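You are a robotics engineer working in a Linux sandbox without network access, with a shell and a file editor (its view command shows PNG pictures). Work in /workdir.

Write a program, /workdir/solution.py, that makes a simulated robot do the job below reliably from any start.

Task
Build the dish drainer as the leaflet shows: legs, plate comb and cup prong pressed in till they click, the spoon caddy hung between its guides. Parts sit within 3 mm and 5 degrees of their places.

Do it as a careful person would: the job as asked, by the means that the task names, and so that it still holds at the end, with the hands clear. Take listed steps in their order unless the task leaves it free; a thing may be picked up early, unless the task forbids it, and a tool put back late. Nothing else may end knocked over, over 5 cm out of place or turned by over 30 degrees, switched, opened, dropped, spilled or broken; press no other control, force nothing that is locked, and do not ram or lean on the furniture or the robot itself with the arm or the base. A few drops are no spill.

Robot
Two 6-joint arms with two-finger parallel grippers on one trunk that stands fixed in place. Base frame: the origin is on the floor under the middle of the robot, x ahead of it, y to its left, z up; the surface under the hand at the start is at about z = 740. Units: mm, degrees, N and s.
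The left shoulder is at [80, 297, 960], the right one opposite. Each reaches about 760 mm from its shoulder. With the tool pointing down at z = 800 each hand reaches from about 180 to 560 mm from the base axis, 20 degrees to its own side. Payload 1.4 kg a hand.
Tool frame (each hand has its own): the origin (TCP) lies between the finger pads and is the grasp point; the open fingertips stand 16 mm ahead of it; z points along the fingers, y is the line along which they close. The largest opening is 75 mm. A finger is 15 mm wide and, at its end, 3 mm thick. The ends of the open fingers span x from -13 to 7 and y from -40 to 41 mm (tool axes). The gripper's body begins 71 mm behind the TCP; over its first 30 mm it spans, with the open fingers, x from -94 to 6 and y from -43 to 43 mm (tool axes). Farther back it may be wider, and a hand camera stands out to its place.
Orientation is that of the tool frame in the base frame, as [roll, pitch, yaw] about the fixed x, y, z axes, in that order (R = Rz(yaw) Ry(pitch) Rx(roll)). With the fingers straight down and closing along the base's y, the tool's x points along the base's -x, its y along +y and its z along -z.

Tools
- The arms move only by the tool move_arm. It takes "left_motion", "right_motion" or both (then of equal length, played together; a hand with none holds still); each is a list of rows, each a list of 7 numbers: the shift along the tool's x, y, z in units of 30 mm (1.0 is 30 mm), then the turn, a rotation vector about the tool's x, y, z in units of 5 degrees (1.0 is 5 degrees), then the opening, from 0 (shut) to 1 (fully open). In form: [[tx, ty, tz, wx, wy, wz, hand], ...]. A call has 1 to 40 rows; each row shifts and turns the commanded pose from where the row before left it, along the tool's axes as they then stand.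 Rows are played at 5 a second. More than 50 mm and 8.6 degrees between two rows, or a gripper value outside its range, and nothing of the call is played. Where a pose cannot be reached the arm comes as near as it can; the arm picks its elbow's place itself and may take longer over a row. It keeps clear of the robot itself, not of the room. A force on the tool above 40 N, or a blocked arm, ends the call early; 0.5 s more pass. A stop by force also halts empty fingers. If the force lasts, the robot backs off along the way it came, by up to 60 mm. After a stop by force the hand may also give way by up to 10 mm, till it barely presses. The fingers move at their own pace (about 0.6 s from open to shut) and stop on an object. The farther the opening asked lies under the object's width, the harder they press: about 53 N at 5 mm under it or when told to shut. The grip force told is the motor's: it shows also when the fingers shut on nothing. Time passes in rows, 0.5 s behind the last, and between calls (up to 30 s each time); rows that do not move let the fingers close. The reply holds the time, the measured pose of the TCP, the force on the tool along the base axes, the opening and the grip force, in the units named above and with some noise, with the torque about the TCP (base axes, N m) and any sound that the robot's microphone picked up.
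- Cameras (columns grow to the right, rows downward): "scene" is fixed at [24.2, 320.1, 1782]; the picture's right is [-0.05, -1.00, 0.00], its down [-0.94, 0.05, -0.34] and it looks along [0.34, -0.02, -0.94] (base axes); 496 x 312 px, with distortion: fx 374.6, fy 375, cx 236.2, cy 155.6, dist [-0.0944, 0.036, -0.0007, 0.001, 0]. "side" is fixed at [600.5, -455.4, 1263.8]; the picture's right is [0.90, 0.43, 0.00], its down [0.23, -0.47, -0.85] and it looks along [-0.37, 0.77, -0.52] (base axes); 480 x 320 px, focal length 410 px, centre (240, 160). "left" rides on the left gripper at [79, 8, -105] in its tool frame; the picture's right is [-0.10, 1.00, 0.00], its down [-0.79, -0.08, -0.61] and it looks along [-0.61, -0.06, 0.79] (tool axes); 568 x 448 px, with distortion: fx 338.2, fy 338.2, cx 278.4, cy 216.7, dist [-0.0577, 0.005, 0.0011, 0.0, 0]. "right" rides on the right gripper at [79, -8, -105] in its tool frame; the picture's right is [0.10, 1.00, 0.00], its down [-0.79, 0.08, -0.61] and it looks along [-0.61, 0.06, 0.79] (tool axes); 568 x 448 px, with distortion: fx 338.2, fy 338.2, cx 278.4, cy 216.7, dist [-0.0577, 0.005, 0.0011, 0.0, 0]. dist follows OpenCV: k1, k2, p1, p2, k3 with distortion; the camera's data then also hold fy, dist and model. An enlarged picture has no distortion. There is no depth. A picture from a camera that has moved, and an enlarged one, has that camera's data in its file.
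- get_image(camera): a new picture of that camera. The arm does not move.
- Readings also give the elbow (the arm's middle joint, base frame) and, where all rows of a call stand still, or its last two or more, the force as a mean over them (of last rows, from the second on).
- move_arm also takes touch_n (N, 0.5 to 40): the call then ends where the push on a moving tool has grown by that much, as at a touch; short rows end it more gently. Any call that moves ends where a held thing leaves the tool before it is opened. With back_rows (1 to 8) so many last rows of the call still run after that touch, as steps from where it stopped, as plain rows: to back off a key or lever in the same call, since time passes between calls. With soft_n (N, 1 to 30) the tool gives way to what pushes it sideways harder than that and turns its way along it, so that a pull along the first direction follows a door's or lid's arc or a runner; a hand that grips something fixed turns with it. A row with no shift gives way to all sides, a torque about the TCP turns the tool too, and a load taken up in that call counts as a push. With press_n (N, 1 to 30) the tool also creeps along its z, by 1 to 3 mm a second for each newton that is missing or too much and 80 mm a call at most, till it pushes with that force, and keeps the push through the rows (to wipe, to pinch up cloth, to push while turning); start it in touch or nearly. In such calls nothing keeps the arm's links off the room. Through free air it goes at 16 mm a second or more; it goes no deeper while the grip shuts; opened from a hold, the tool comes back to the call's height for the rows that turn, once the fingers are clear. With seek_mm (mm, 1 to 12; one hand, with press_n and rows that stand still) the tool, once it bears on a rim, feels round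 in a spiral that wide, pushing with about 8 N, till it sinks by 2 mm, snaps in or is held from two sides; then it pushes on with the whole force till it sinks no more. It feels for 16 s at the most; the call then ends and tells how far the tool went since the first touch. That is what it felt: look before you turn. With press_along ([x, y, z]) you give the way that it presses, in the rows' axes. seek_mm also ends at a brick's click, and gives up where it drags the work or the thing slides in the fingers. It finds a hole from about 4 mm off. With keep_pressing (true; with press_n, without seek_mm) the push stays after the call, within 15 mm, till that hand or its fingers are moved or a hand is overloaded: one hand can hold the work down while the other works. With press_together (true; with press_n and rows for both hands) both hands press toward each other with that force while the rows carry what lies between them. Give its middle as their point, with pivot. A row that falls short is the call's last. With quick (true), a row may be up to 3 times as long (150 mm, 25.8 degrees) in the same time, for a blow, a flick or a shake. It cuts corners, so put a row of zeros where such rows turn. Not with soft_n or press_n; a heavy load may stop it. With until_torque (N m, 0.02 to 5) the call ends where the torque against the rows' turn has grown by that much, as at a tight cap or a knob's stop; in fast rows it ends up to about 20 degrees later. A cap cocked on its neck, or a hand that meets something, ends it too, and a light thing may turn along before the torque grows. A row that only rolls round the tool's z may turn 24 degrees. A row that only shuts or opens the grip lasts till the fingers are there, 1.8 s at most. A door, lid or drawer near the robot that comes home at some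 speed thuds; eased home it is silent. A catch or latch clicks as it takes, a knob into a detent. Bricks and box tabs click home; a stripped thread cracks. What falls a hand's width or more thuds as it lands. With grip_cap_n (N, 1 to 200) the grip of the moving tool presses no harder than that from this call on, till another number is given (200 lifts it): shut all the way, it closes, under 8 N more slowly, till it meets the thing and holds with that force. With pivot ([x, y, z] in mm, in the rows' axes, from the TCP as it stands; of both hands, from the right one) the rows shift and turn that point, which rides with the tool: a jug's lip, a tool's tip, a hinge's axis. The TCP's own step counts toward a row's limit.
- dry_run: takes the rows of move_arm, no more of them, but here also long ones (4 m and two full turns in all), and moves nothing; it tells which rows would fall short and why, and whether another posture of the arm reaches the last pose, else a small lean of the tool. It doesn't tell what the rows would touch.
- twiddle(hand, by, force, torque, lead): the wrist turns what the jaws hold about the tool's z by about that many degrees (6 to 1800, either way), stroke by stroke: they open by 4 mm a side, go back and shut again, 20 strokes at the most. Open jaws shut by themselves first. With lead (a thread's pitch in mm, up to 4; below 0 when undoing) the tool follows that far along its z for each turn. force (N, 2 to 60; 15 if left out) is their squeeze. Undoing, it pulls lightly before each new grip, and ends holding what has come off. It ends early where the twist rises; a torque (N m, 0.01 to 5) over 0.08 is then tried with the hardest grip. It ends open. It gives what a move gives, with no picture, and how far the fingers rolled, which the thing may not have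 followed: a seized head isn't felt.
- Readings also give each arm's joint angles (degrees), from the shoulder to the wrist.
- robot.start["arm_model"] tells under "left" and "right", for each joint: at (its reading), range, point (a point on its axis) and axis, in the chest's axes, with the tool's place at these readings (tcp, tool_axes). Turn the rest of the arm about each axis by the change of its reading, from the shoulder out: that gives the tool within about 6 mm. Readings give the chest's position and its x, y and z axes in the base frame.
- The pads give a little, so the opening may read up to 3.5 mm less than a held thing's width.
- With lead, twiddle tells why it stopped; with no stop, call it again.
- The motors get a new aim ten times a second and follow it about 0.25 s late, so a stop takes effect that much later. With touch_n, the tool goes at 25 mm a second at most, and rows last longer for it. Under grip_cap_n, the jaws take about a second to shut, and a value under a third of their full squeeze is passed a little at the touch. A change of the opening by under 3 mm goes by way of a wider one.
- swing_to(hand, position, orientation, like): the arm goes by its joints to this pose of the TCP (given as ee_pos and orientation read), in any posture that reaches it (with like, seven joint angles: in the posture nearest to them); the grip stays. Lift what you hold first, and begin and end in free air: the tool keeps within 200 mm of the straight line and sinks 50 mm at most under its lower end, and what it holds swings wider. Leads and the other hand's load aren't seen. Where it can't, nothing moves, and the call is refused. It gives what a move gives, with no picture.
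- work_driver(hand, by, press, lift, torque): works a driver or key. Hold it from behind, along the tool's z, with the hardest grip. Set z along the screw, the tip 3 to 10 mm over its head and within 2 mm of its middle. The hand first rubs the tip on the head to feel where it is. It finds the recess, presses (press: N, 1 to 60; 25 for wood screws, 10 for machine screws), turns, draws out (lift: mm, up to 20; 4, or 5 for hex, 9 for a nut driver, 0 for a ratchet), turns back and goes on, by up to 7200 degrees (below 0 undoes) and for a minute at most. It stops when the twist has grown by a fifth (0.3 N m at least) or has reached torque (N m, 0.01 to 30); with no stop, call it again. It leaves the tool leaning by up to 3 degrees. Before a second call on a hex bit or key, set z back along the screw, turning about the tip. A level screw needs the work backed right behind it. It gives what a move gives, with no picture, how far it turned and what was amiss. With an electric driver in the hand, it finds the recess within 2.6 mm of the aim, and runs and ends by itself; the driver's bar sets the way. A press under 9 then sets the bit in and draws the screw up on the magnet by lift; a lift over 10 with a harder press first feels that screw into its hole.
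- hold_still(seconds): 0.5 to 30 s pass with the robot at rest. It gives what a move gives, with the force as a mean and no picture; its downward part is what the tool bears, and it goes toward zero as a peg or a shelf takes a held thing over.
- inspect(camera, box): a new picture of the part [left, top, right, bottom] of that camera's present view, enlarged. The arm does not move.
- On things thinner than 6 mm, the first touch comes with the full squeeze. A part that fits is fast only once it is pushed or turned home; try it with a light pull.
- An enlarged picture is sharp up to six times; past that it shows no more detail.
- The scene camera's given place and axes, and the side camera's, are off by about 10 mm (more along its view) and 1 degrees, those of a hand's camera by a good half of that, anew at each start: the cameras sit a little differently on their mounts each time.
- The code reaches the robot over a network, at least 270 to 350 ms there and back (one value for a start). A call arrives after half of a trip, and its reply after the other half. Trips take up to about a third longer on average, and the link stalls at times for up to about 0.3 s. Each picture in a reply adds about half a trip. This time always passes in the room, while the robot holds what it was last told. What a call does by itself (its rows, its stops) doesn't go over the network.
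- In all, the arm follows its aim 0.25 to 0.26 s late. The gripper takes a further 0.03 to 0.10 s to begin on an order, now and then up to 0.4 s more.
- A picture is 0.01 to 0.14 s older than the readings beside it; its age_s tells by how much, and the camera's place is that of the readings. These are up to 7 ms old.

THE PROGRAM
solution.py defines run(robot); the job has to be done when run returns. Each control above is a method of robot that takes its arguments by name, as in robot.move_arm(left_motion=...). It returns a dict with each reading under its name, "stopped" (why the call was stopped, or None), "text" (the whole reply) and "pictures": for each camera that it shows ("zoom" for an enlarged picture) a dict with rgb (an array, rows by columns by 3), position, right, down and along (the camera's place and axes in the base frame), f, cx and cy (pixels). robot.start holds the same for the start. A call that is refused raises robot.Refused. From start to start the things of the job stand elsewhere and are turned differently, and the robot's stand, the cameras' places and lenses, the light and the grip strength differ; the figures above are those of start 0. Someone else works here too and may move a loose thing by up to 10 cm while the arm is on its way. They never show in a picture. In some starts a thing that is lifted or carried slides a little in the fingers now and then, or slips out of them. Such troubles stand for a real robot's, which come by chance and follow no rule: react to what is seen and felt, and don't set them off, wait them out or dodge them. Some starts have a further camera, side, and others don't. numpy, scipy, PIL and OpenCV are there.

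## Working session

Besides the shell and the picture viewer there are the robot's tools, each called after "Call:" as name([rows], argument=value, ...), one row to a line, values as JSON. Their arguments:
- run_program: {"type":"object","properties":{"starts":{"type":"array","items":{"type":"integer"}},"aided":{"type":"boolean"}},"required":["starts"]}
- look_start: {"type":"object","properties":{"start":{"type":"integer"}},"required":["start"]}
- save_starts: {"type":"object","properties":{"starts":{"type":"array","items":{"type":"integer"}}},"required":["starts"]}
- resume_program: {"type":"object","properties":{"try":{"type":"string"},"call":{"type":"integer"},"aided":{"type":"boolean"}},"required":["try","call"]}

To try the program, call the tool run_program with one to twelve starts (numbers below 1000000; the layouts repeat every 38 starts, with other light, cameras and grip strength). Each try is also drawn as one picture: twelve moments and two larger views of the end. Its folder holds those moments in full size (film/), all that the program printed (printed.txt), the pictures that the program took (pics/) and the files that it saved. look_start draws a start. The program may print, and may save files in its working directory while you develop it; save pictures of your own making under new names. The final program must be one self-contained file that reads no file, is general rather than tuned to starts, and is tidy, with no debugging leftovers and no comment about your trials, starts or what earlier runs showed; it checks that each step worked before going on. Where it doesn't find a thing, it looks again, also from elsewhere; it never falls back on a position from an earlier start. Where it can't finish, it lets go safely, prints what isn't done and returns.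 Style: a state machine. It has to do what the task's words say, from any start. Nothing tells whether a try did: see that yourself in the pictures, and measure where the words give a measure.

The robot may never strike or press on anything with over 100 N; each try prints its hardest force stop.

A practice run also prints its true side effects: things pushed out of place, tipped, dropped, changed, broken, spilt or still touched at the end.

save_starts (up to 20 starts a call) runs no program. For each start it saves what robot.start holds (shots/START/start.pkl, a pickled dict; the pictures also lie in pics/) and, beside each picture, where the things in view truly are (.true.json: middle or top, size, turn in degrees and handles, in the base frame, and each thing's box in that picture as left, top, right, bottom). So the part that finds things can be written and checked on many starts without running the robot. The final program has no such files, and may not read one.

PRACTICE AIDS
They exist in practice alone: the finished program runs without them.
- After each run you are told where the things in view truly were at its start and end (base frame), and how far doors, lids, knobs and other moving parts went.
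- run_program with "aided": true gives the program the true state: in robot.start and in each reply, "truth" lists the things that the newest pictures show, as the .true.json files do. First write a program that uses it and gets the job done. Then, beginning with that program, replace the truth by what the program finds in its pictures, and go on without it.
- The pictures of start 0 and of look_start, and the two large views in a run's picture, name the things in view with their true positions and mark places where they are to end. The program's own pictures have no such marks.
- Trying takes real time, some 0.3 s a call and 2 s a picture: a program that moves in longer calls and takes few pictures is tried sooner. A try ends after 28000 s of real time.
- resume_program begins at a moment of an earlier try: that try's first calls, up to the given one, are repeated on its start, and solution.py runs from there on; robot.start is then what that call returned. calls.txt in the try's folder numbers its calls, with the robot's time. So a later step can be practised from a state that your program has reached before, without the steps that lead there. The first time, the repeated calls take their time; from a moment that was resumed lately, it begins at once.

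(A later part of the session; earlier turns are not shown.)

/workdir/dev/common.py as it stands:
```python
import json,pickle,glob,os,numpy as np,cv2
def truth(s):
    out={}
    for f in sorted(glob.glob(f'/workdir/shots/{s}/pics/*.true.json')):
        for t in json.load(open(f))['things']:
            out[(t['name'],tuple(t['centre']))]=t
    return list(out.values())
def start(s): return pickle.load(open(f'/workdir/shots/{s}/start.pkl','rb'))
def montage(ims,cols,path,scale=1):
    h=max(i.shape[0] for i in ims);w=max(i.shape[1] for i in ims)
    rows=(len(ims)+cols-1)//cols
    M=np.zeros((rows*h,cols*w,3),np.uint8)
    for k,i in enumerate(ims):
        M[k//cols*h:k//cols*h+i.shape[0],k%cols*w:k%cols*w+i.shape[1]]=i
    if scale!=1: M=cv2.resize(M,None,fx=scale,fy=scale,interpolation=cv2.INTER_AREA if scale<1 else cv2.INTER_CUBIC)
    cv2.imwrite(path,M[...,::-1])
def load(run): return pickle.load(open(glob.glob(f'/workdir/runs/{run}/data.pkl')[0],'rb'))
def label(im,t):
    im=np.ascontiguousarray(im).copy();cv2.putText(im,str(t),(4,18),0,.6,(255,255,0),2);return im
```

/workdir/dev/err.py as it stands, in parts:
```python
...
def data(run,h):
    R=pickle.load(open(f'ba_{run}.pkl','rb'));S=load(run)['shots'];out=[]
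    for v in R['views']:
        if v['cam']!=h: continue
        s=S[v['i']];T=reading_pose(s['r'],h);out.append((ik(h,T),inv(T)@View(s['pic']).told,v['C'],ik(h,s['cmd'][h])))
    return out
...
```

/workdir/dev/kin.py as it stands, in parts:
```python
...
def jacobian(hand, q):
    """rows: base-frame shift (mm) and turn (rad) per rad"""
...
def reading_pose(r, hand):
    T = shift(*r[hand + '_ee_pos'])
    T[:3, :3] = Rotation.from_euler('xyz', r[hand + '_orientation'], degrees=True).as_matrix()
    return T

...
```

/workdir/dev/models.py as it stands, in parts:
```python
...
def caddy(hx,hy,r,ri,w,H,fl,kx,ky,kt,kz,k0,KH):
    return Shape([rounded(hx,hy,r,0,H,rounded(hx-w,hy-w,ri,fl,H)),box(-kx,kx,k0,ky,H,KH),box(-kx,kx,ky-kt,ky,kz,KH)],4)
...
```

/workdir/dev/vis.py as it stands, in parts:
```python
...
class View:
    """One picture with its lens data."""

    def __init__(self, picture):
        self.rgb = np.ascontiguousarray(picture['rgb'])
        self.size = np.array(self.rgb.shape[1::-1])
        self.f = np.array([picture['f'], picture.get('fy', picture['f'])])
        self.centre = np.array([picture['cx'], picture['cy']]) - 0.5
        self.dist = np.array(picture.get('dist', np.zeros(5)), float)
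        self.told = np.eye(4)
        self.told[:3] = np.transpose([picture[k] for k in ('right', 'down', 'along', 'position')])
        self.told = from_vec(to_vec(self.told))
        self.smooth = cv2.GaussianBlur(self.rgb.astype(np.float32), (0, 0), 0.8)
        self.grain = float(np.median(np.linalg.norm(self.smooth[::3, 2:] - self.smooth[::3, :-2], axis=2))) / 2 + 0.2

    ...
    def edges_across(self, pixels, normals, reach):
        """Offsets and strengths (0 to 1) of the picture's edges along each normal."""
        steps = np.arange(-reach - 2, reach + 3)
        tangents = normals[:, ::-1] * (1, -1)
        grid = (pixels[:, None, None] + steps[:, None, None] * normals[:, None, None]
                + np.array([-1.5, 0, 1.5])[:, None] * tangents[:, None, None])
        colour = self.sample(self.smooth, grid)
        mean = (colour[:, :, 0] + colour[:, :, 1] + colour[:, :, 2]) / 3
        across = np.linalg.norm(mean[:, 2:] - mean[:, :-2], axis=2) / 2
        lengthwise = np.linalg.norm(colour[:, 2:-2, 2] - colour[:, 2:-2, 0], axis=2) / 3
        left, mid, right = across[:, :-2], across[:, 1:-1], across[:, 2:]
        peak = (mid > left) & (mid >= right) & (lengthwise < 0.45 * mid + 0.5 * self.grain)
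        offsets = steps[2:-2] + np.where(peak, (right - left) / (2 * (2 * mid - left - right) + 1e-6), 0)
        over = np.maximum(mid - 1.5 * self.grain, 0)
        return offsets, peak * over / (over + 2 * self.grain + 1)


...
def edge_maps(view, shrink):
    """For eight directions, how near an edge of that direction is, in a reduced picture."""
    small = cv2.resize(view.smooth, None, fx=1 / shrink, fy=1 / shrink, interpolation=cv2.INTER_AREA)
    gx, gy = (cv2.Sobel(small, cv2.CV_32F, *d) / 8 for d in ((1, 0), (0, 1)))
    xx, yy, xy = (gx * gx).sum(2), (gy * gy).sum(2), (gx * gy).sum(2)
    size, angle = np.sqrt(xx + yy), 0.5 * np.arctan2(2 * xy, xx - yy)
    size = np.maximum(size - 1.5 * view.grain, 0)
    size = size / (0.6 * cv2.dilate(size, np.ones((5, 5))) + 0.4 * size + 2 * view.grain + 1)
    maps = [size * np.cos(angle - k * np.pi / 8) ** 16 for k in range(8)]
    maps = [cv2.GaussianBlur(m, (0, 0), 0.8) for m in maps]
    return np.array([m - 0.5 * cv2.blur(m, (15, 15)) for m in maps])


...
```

View /workdir/runs/009_start11/film.png

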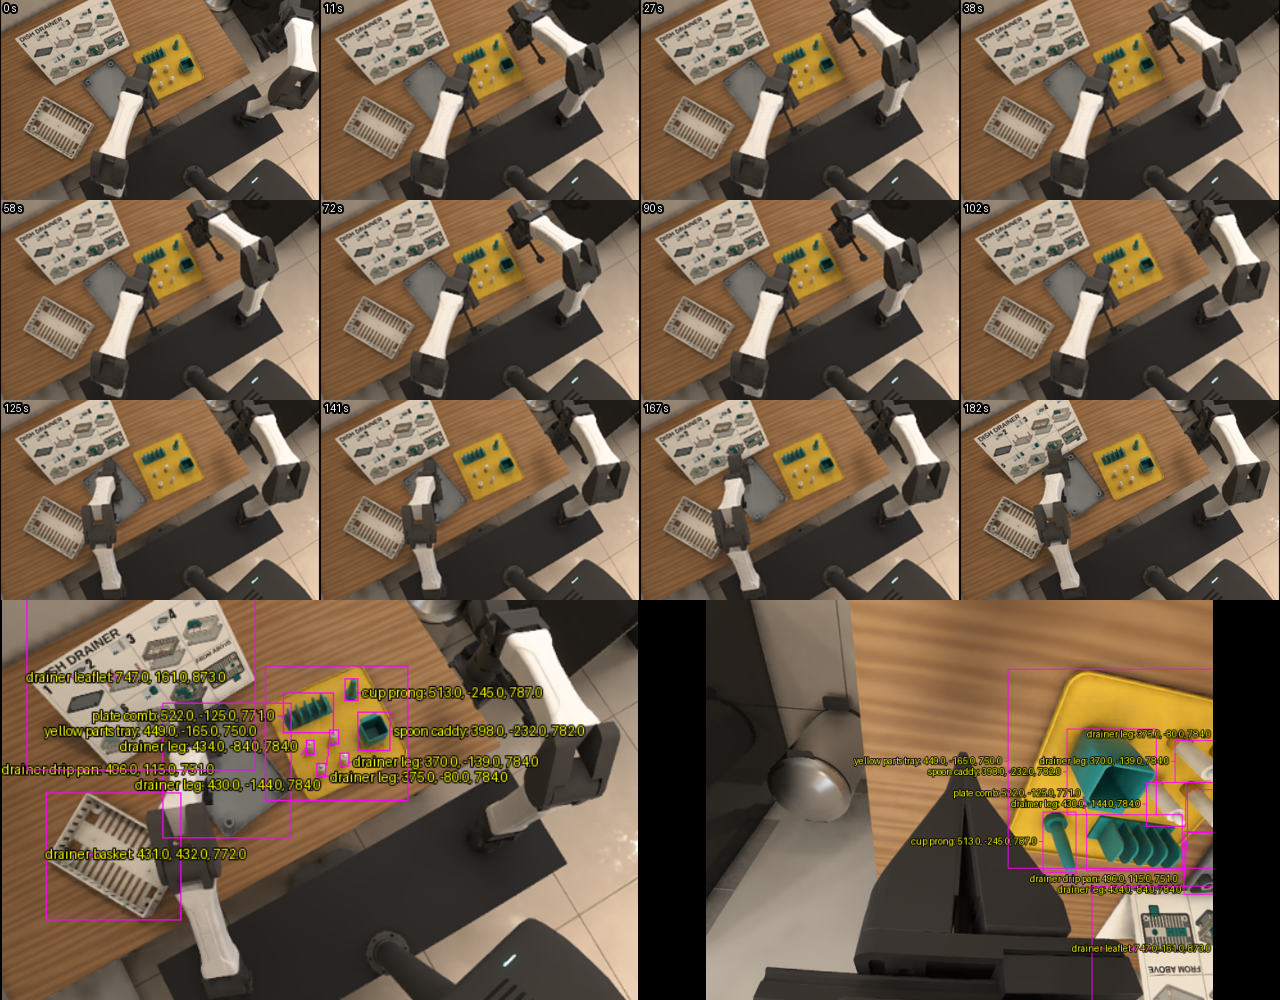

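```bash
mkdir -p /workdir/src && cd /workdir/src && cat > a_geometry.py <<'EOF'
"""Builds the dish drainer: legs into the pan, basket onto the legs, then plate comb, cup prong and spoon caddy.

Things are found by colour and located by fitting their edges in the pictures. One Kalman filter holds their poses
together with the errors of the arms and cameras. The state machine at the end of the file does the job.
Units: mm, degrees, N. A pose is a 4x4 matrix; a "move" is a shift and a rotation vector, six numbers.
"""
import itertools
from collections import Counter, namedtuple
from functools import lru_cache

import cv2
import numpy as np
from scipy.linalg import block_diag
from scipy.optimize import linear_sum_assignment
from scipy.spatial import ConvexHull
from scipy.spatial.transform import Rotation

TABLE = 740.0


# ---------------------------------------------------------------------------------------------------------- poses

def rot(axis, degrees):
    """A turn about a coordinate axis (0, 1 or 2)."""
    c, s = np.cos(np.radians(degrees)), np.sin(np.radians(degrees))
    i, j = (axis + 1) % 3, (axis + 2) % 3
    pose = np.eye(4)
    pose[i, i], pose[i, j], pose[j, i], pose[j, j] = c, -s, s, c
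    return pose


def shift(x=0.0, y=0.0, z=0.0):
    pose = np.eye(4)
    pose[:3, 3] = x, y, z
    return pose


def inv(pose):
    back = np.eye(4)
    back[:3, :3] = pose[:3, :3].T
    back[:3, 3] = -pose[:3, :3].T @ pose[:3, 3]
    return back


def apply(pose, points):
    return np.asarray(points, float) @ pose[:3, :3].T + pose[:3, 3]


def to_move(pose):
    return np.r_[pose[:3, 3], Rotation.from_matrix(pose[:3, :3]).as_rotvec(degrees=True)]


def from_move(move):
    pose = shift(*move[:3])
    pose[:3, :3] = Rotation.from_rotvec(move[3:], degrees=True).as_matrix()
    return pose


def adjoint(pose):
    """Turns a small move given in the pose's own frame into the same move in its parent's frame."""
    turn = pose[:3, :3]
    x, y, z = np.radians(pose[:3, 3])
    out = np.zeros((6, 6))
    out[:3, :3] = out[3:, 3:] = turn
    out[:3, 3:] = np.array([[0, -z, y], [z, 0, -x], [-y, x, 0]]) @ turn
    return out


def norm(vectors):
    return np.linalg.norm(vectors, axis=-1)


def tilt_of(pose):
    return np.degrees(np.arccos(np.clip(pose[2, 2], -1, 1)))


def pointing_down(x, y, z, heading=0.0, lean=0.0):
    """A tool pose whose camera faces the heading; the fingertips lean out that way."""
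    return shift(x, y, z) @ rot(2, heading) @ rot(1, 180 - lean)


# ----------------------------------------------------------------------------------------------------- kinematics

SIDE = {'left': 1, 'right': -1}
JOINT_AXES = (2, 1, 1, 1, 2, 0)
JOINT_LOW = np.array([-148.0, -88, 2, -88, -88, -118])
JOINT_HIGH = np.array([148.0, 118, 175, 88, 88, 118])
LINK_STEPS = ((0, 0, 0), (20, 0, 0), (0, 0, 264), (245, 0, 60), (74, 0, 0), (0, 0, 0))
LINK_MASSES = ((1.4, (0, 0, 132)), (1.0, (125, 0, 55)), (0.45, (65, 0, 55)), (0.4, (0, 0, 0)), (0.7, (75, 0, 0)))
TOOL_IN_WRIST = shift(166.3, 0, -44) @ rot(1, 90)


def arm_base(hand):
    return np.array([60.0, 300 * SIDE[hand], 960])


def link_frames(hand, joints):
    """The frames of the six links, then the tool's."""
    frames = [shift(*arm_base(hand))]
    for step, axis, angle in zip(LINK_STEPS, JOINT_AXES, joints - np.array([0, 0, 90, 0, 0, 0])):
        frames.append(frames[-1] @ shift(*step) @ rot(axis, angle))
    return frames[1:] + [frames[-1] @ TOOL_IN_WRIST]


def tool_pose(hand, joints):
    return link_frames(hand, joints)[-1]


def solve_joints(hand, poses):
    """Joint angles for one tool pose or an array of them; NaN where the arm is too short."""
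    wrist = poses @ inv(TOOL_IN_WRIST)
    x, y, z = np.moveaxis(wrist[..., :3, 3] - arm_base(hand), -1, 0)
    yaw = np.arctan2(y, x)
    c, s = np.cos(yaw)[..., None], np.sin(yaw)[..., None]
    outward, sideways = c * wrist[..., 0, :3] + s * wrist[..., 1, :3], c * wrist[..., 1, :3] - s * wrist[..., 0, :3]
    pitch = np.arctan2(-wrist[..., 2, 0], outward[..., 0])
    reach, rise = np.hypot(x, y) - 20 - 74 * np.cos(pitch), z + 74 * np.sin(pitch)
    upper, lower = 264.0, np.hypot(245, 60)
    cos_fold = (reach ** 2 + rise ** 2 - upper ** 2 - lower ** 2) / (2 * upper * lower)
    fold = np.arccos(np.where(abs(cos_fold) <= 1, cos_fold, np.nan))
    shoulder = np.arctan2(reach, rise) - np.arctan2(lower * np.sin(fold), upper + lower * cos_fold)
    elbow = fold + np.arctan2(60, 245)
    return np.degrees(np.stack([yaw, shoulder, elbow, pitch - shoulder - elbow + np.pi / 2,
                                np.arcsin(np.clip(sideways[..., 0], -1, 1)),
                                np.arctan2(-sideways[..., 2], sideways[..., 1])], -1))


def joint_torques(frames, point, force):
    """The torques (N m) of a force at a point about the joints of the given links."""
    axes = np.array([frame[:3, axis] for frame, axis in zip(frames, JOINT_AXES)])
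    levers = point - np.array(frames)[:len(axes), :3, 3]
    return np.pad((axes * np.cross(levers, force)).sum(1) / 1000, (0, 6 - len(axes)))


def weight_torques(hand, joints):
    frames = link_frames(hand, joints)
    return sum(joint_torques(frames[:link + 1], apply(frames[link], centre), (0, 0, -9.81 * mass))
               for link, (mass, centre) in enumerate(LINK_MASSES, 1))
EOF
cat > b_shapes.py <<'EOF'
# --------------------------------------------------------------------------------------------------------- shapes

class Solid:
    """A convex piece, given by its corner points, with an optional convex hole."""

    def __init__(self, points, hole=None):
        hull = ConvexHull(points)
        self.hole = hole
        self.corners = hull.points[hull.vertices]
        self.planes = np.unique(hull.equations.round(4), axis=0)
        self.edges = []
        for i, (triangle, others) in enumerate(zip(hull.simplices, hull.neighbors)):
            for k, j in enumerate(others):
                n1, n2 = hull.equations[[i, j], :3]
                if i < j and n1 @ n2 < 0.9999:
                    self.edges.append((*hull.points[np.delete(triangle, k)], n1, n2))

    def outside_by(self, points):
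        out = (self.planes[:, :3] @ points.T + self.planes[:, 3:]).max(0)
        return out if self.hole is None else np.maximum(out, -self.hole.outside_by(points))

    def crossing(self, points, eye, shrink):
        """Where the sight lines from the points to the eye enter and leave, as shares of their length."""
        planes = (self.planes + (0, 0, 0, shrink)).astype(np.float32)
        at_eye = planes[:, :3] @ eye + planes[:, 3]
        at_points = planes[:, :3] @ points.T + planes[:, 3:]
        facing = at_eye > 0
        ahead, behind = np.maximum(at_points[~facing], 0), np.minimum(at_points[facing], 0)
        return ((ahead / (ahead - at_eye[~facing, None] + 1e-6)).max(0, initial=0),
                (behind / (behind - at_eye[facing, None])).min(0, initial=1))

    def hides(self, points, eye, shrink):
        enter, leave = self.crossing(points, eye, shrink)
        hit = enter < leave
        if self.hole is not None and hit.any():
            hole_enter, hole_leave = self.hole.crossing(points[hit], eye, -abs(shrink))
            hit[hit] = (enter[hit] < hole_enter) | (leave[hit] > hole_leave)
        return hit


def box(x0, x1, y0, y1, z0, z1, hole=None):
    return Solid(list(itertools.product((x0, x1), (y0, y1), (z0, z1))), hole)


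def lathe(profile, x=0.0, y=0.0, hole=None, sides=24):
    """A round piece from (radius, height) pairs."""
    angles = np.arange(sides) * 2 * np.pi / sides
    return Solid([(x + r * np.cos(a), y + r * np.sin(a), z) for r, z in profile for a in angles], hole)


def tube(outer, inner, z0, z1, x, y):
    return lathe([(outer, z0), (outer, z1)], x, y, lathe([(inner, z0), (inner, z1)], x, y))


def rounded(half_x, half_y, radius, z0, z1, hole=None):
    return Solid([(sx * (half_x - radius + radius * np.cos(a)), sy * (half_y - radius + radius * np.sin(a)), z)
                  for sx in (-1, 1) for sy in (-1, 1) for a in np.linspace(0, np.pi / 2, 5) for z in (z0, z1)], hole)


class Body:
    """A union of solids."""

    def __init__(self, solids):
        self.solids = solids
        self.corners = np.vstack([solid.corners for solid in solids])
        self.low, self.high = self.corners.min(0), self.corners.max(0)
        self.centre = (self.low + self.high) / 2
        self.bounds = box(*np.c_[self.low, self.high].ravel())

    def outside_by(self, points):
        return np.min([solid.outside_by(points) for solid in self.solids], axis=0)

    def hides(self, points, eye, shrink=0.15):
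        points, eye = points.astype(np.float32), eye.astype(np.float32)
        hidden = self.bounds.hides(points, eye, shrink)
        free = np.flatnonzero(hidden)
        for solid in self.solids if len(free) else ():
            free = free[~solid.hides(points[free], eye, shrink)]
        hidden[free] = False
        return hidden


class Shape(Body):
    """A body with points along the edges that a camera can see."""

    def __init__(self, solids, step, outline_only=False):
        super().__init__(solids)
        rows = []
        for solid in solids:
            for sign, piece in ((1, solid), (-1, solid.hole)):
                for a, b, n1, n2 in (piece.edges if piece else ()):
                    length = norm(b - a)
                    count = max(1, round(length / step))
                    rest = (*(b - a) / length, *sign * n1, *sign * n2, length / count)
                    rows += [(*a + (b - a) * (k + 0.5) / count, *rest) for k in range(count)]
        points, along, n1, n2, length = np.split(np.array(rows), (3, 6, 9, 12), axis=1)
        filled = sum(self.outside_by(points + 0.3 * (np.cos(a) * n1 + np.sin(a) * np.cross(along, n1))) < 0
                     for a in (np.arange(24) + 0.5) * np.pi / 12)
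        sharp = (n1 * n2).sum(1) < 0.8
        keep = (filled > 0) & (filled < 24) & ~(sharp & (filled == 12))
        self.points, self.along, self.n1, self.n2 = points[keep], along[keep], n1[keep], n2[keep]
        self.sharp, self.length, self.hollow = sharp[keep] & (not outline_only), length[keep, 0], filled[keep] > 14
        self.cloud = self.points[np.unique(self.points // 5, axis=0, return_index=True)[1]]

    def seen_edges(self, eye, index):
        to_eye = eye - self.points[index]
        outline = ((to_eye * self.n1[index]).sum(1) > 0) != ((to_eye * self.n2[index]).sum(1) > 0)
        index = index[self.sharp[index] | outline]
        return index[~self.hides(self.points[index], eye)]
EOF
cat > c_vision.py <<'EOF'
# ------------------------------------------------------------------------------------------------------- pictures

class View:
    """One picture with its lens data."""

    def __init__(self, picture):
        self.rgb = np.ascontiguousarray(picture['rgb'])
        self.size = np.array(self.rgb.shape[1::-1])
        self.f = np.array([picture['f'], picture.get('fy', picture['f'])])
        self.centre = np.array([picture['cx'], picture['cy']]) - 0.5
        self.dist = np.array(picture.get('dist', np.zeros(5)), float)
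        told = np.eye(4)
        told[:3] = np.transpose([picture[key] for key in ('right', 'down', 'along', 'position')])
        self.told = from_move(to_move(told))
        self.smooth = cv2.GaussianBlur(self.rgb.astype(np.float32), (0, 0), 0.8)
        self.grain = float(np.median(norm(self.smooth[::3, 2:] - self.smooth[::3, :-2]))) / 2 + 0.2
        self.maps = {}

    def project(self, points):
        xy = points[..., :2] / np.maximum(points[..., 2:], 1.0)
        r2 = np.minimum((xy * xy).sum(-1, keepdims=True), 1.6)
        k1, k2, p1, p2, k3 = self.dist
        xy = xy * (1 + r2 * (k1 + r2 * (k2 + r2 * k3)) + 2 * (xy @ (p2, p1))[..., None]) + r2 * (p2, p1)
        return xy * self.f + self.centre

    def shows(self, points):
        pixels = self.project(points)
        return ((pixels > 3) & (pixels < self.size - 4)).all(-1) & (points[..., 2] > 30)

    def sample(self, pixels):
        flat = pixels.reshape(len(pixels), -1, 2).astype(np.float32)
        colours = cv2.remap(self.smooth, flat, None, cv2.INTER_LINEAR, borderMode=cv2.BORDER_REPLICATE)
        return colours.reshape(pixels.shape[:-1] + (3,))

    def edges_across(self, pixels, normals, reach):
        """Offsets and strengths (0 to 1) of the picture's edges along each normal."""
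        steps = np.arange(-reach - 2, reach + 3)
        tangents = normals[:, ::-1] * (1, -1)
        colour = self.sample(pixels[:, None, None] + steps[:, None, None] * normals[:, None, None]
                             + np.array([-1.5, 0, 1.5])[:, None] * tangents[:, None, None])
        mean = (colour[:, :, 0] + colour[:, :, 1] + colour[:, :, 2]) / 3
        across = norm(mean[:, 2:] - mean[:, :-2]) / 2
        lengthwise = norm(colour[:, 2:-2, 2] - colour[:, 2:-2, 0]) / 3
        left, mid, right = across[:, :-2], across[:, 1:-1], across[:, 2:]
        peak = (mid > left) & (mid >= right) & (lengthwise < 0.45 * mid + 0.5 * self.grain)
        offsets = steps[2:-2] + peak * (right - left) / (2 * abs(2 * mid - left - right) + 1e-6)
        over = np.maximum(mid - 1.5 * self.grain, 0)
        return offsets, peak * over / (over + 2 * self.grain + 1)

    def edge_maps(self, shrink):
        """For eight directions, how near an edge of that direction is, in a reduced picture."""
        if shrink not in self.maps:
            small = cv2.resize(self.smooth, None, fx=1 / shrink, fy=1 / shrink, interpolation=cv2.INTER_AREA)
            gx, gy = (cv2.Sobel(small, cv2.CV_32F, *order) / 8 for order in ((1, 0), (0, 1)))
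            xx, yy, xy = (gx * gx).sum(2), (gy * gy).sum(2), (gx * gy).sum(2)
            size, angle = np.maximum(np.sqrt(xx + yy) - 1.5 * self.grain, 0), 0.5 * np.arctan2(2 * xy, xx - yy)
            size = size / (0.6 * cv2.dilate(size, np.ones((5, 5))) + 0.4 * size + 2 * self.grain + 1)
            maps = [cv2.GaussianBlur(size * np.cos(angle - k * np.pi / 8) ** 16, (0, 0), 0.8) for k in range(8)]
            self.maps[shrink] = np.array([one - 0.5 * cv2.blur(one, (15, 15)) for one in maps])
        return self.maps[shrink]


def peaks(values, count, apart):
    """The highest local maxima of a map, as (value, [column, row])."""
    rows, columns = np.nonzero(values >= cv2.dilate(values, np.ones((2 * apart + 1, 2 * apart + 1))))
    order = np.argsort(-values[rows, columns])[:count]
    return [(values[rows[i], columns[i]], np.array([columns[i], rows[i]])) for i in order]


class Match:
    """The visible edges of a shape, laid over a picture. Poses are in the camera's frame; blockers are
    (body, pose, margin)."""

    def __init__(self, view, shape, pose, blockers):
        index = shape.seen_edges(inv(pose)[:3, 3], np.flatnonzero(view.shows(apply(pose, shape.points))))
        for body, body_pose, margin in blockers:
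            back = inv(body_pose)
            index = index[~body.hides(apply(back @ pose, shape.points[index]), back[:3, 3], -margin)]
        self.view, self.points = view, shape.points[index]
        self.pixels = view.project(apply(pose, self.points))
        tangents = 10 * (view.project(apply(pose, self.points + 0.1 * shape.along[index])) - self.pixels)
        scale = norm(tangents) + 1e-9
        self.normals = tangents[:, ::-1] * (1, -1) / scale[:, None]
        self.weight = np.minimum(scale * shape.length[index] / 4, 1) * np.where(shape.hollow[index], 0.2, 1)
        self.amount = self.weight.sum()
        self.offsets = self.strength = None

    def flow(self, pose, directions):
        """How far each point goes along a direction in the picture for a small move of the thing."""
        points = apply(pose, self.points)
        slope = directions * self.view.f / points[:, 2:]
        slope = np.c_[slope, -(slope * points[:, :2]).sum(1) / points[:, 2]] @ pose[:3, :3]
        return np.c_[slope, np.radians(np.cross(self.points, slope))]

    def slide(self, radius, shrink, count):
        """Slides the edges over the picture; gives the best (score, shift in pixels)."""
        maps = self.view.edge_maps(shrink)
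        pick = np.searchsorted(np.cumsum(self.weight), np.linspace(0, self.amount, 200, endpoint=False))
        bins = np.rint(np.arctan2(self.normals[pick, 1], self.normals[pick, 0]) * 8 / np.pi).astype(int) % 8
        r = int(radius / shrink) + 1
        padded = np.pad(maps, ((0, 0), (r, r + 1), (r, r + 1)))
        sums = np.zeros((2 * r + 1, 2 * r + 1), np.float32)
        for k, (u, v) in zip(bins, ((self.pixels[pick] + 0.5) / shrink).astype(int)):
            sums += padded[k, v:v + 2 * r + 1, u:u + 2 * r + 1]
        return [(value / len(pick), (place - r) * shrink) for value, place in peaks(sums, count, 2)]

    def find_edges(self, reach):
        self.offsets, self.strength = self.view.edges_across(self.pixels, self.normals, reach)

    def residuals(self, pose, blur):
        """For each point, the gap to the edge that suits it best, and how much that edge counts."""
        moved = ((self.view.project(apply(pose, self.points)) - self.pixels) * self.normals).sum(1)
        gaps = self.offsets - moved[:, None]
        liking = self.strength * np.exp(-0.5 * np.minimum((gaps / blur) ** 2, 50))
        pick = np.arange(len(gaps)), liking.argmax(1)
        return gaps[pick], liking[pick] * self.weight


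Fit = namedtuple('Fit', 'score pose information amount')
LEAST_EDGE = 12     # less edge than this, in steps of four pixels, tells nothing


def refine(view, shape, guess, cov, blockers, start, blur):
    """Pulls the shape's edges onto the picture's, from coarse to fine, held back by the guess's covariance."""
    pose, stiffness = start, np.linalg.inv(cov)
    for blur in [b for b in (8, 4) if b < 2 * blur] + [2, 1]:
        match = Match(view, shape, pose, blockers)
        if match.amount < LEAST_EDGE / 2:
            return Fit(0.0, pose, np.zeros((6, 6)), 0.0)
        match.find_edges(2 * blur + 2)
        pixels_per_mm = view.f[0] / np.median(apply(pose, match.points)[:, 2])
        trust = min(1.0, 120 / match.amount) / ((0.35 * blur) ** 2 + (0.12 * pixels_per_mm) ** 2)
        for _ in range(5):
            gaps, liking = match.residuals(pose, blur)
            flow = match.flow(pose, match.normals)
            weighted = flow.T * liking * trust
            pull = weighted @ gaps + stiffness @ to_move(inv(pose) @ guess)
            pose = pose @ from_move(np.linalg.solve(weighted @ flow + stiffness, pull))
    score = match.residuals(pose, max(1.0, 0.4 * pixels_per_mm))[1].sum() / (match.amount + 1)
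    return Fit(score, pose, weighted @ flow, match.amount)


def fit_shape(view, shape, guess, cov, blockers):
    """The best fit within what the covariance allows; None if the thing is out of sight."""
    match = Match(view, shape, guess, blockers)
    if match.amount < LEAST_EDGE:
        return None
    flow = np.stack([match.flow(guess, direction) for direction in np.eye(2)], 1)
    mean = np.average(flow, 0, match.weight)
    together = mean @ cov @ mean.T
    spread = np.sqrt(np.linalg.eigvalsh(together)[1])
    warp = np.sqrt(np.average((((flow - mean) @ cov) * (flow - mean)).sum((1, 2)), 0, match.weight))
    starts = [guess]
    if spread > 3:
        found = match.slide(min(3.5 * spread, 200), int(np.clip(warp / 2 + 1, 2, 4)), 3)
        gain = cov @ mean.T @ np.linalg.inv(together + np.eye(2))
        starts = [guess @ from_move(gain @ way) for value, way in found if value >= min(0.8 * found[0][0], found[0][0])]
    return max((refine(view, shape, guess, cov, blockers, start, warp + 1) for start in starts), key=lambda f: f.score)
EOF
cd /workdir && python -c "import numpy,scipy,cv2,sys;print(numpy.__version__,scipy.__version__,cv2.__version__,sys.version)"; cd dev; OPENBLAS_NUM_THREADS=1 python -c "
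from tools import *
L=load('009_start11')['log']
h='left'
A=[];B=[]
for l in L:
    if l.get('hand')==h and not l.get('opts') and l['r'].get(h+'_mean force') and l['r'][h+'_mean force'][2]>3 and l['r']['time']<176:
        q=ik(h,reading_pose(l['r'],h));c=ik(h,l['cmd'][h]);J=jacobian(h,q)
        t=-(J[:3].T@l['r'][h+'_mean force']/1000+J[3:].T@l['r'][h+'_moment'])
        print(l['r']['time'],t,c-q)
"
```

```text
2.3.5 1.16.1 4.12.0 3.13.15 (main, Aug  5 2026, 12:25:43) [GCC 15.3.0]
114.1 [-0.12  1.4   0.73 -0.12 -0.01 -0.02] [-0.2   1.15  0.51 -0.85  0.02  0.1 ]
116.0 [-0.05  2.17  0.96 -0.28  0.02  0.03] [-0.2   1.78  0.59 -1.56  0.02  0.1 ]
117.7 [-0.05  3.1   1.57 -0.24 -0.01 -0.01] [-0.16  2.39  0.67 -2.26  0.03  0.04]
119.4 [-0.06  3.54  1.33 -0.67  0.02  0.  ] [-0.12  2.95  0.77 -2.92  0.02  0.08]
121.1 [-0.04  4.06  1.36 -0.91  0.05  0.03] [-0.12  3.59  0.82 -3.6   0.02  0.08]
140.5 [-0.2   4.76  1.51 -1.13 -0.03 -0.01] [-0.07 -1.81  0.14  2.48  0.03 -0.07]
152.8 [ 0.02  1.54  0.57 -0.04  0.04 -0.  ] [-0.06  1.34  0.29 -0.93  0.04  0.12]
154.4 [ 0.03  1.78  0.71  0.01 -0.01  0.04] [-0.06  1.84  0.39 -0.93 -0.01  0.21]
156.2 [ 0.02  2.33  0.82 -0.04 -0.01 -0.02] [-0.05  2.36  0.52 -0.98  0.04  0.14]
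157.8 [-0.    2.67  0.76 -0.17 -0.01  0.01] [-0.    2.84  0.49 -0.43  0.02  0.19]
159.6 [ 0.09  3.62  1.21 -0.04  0.04  0.01] [-0.08  3.21  0.54  0.24  0.08  0.12]
161.3 [ 0.08  4.09  1.24 -0.12  0.01  0.06] [-0.08  3.62  0.82  0.16  0.08  0.13]
```

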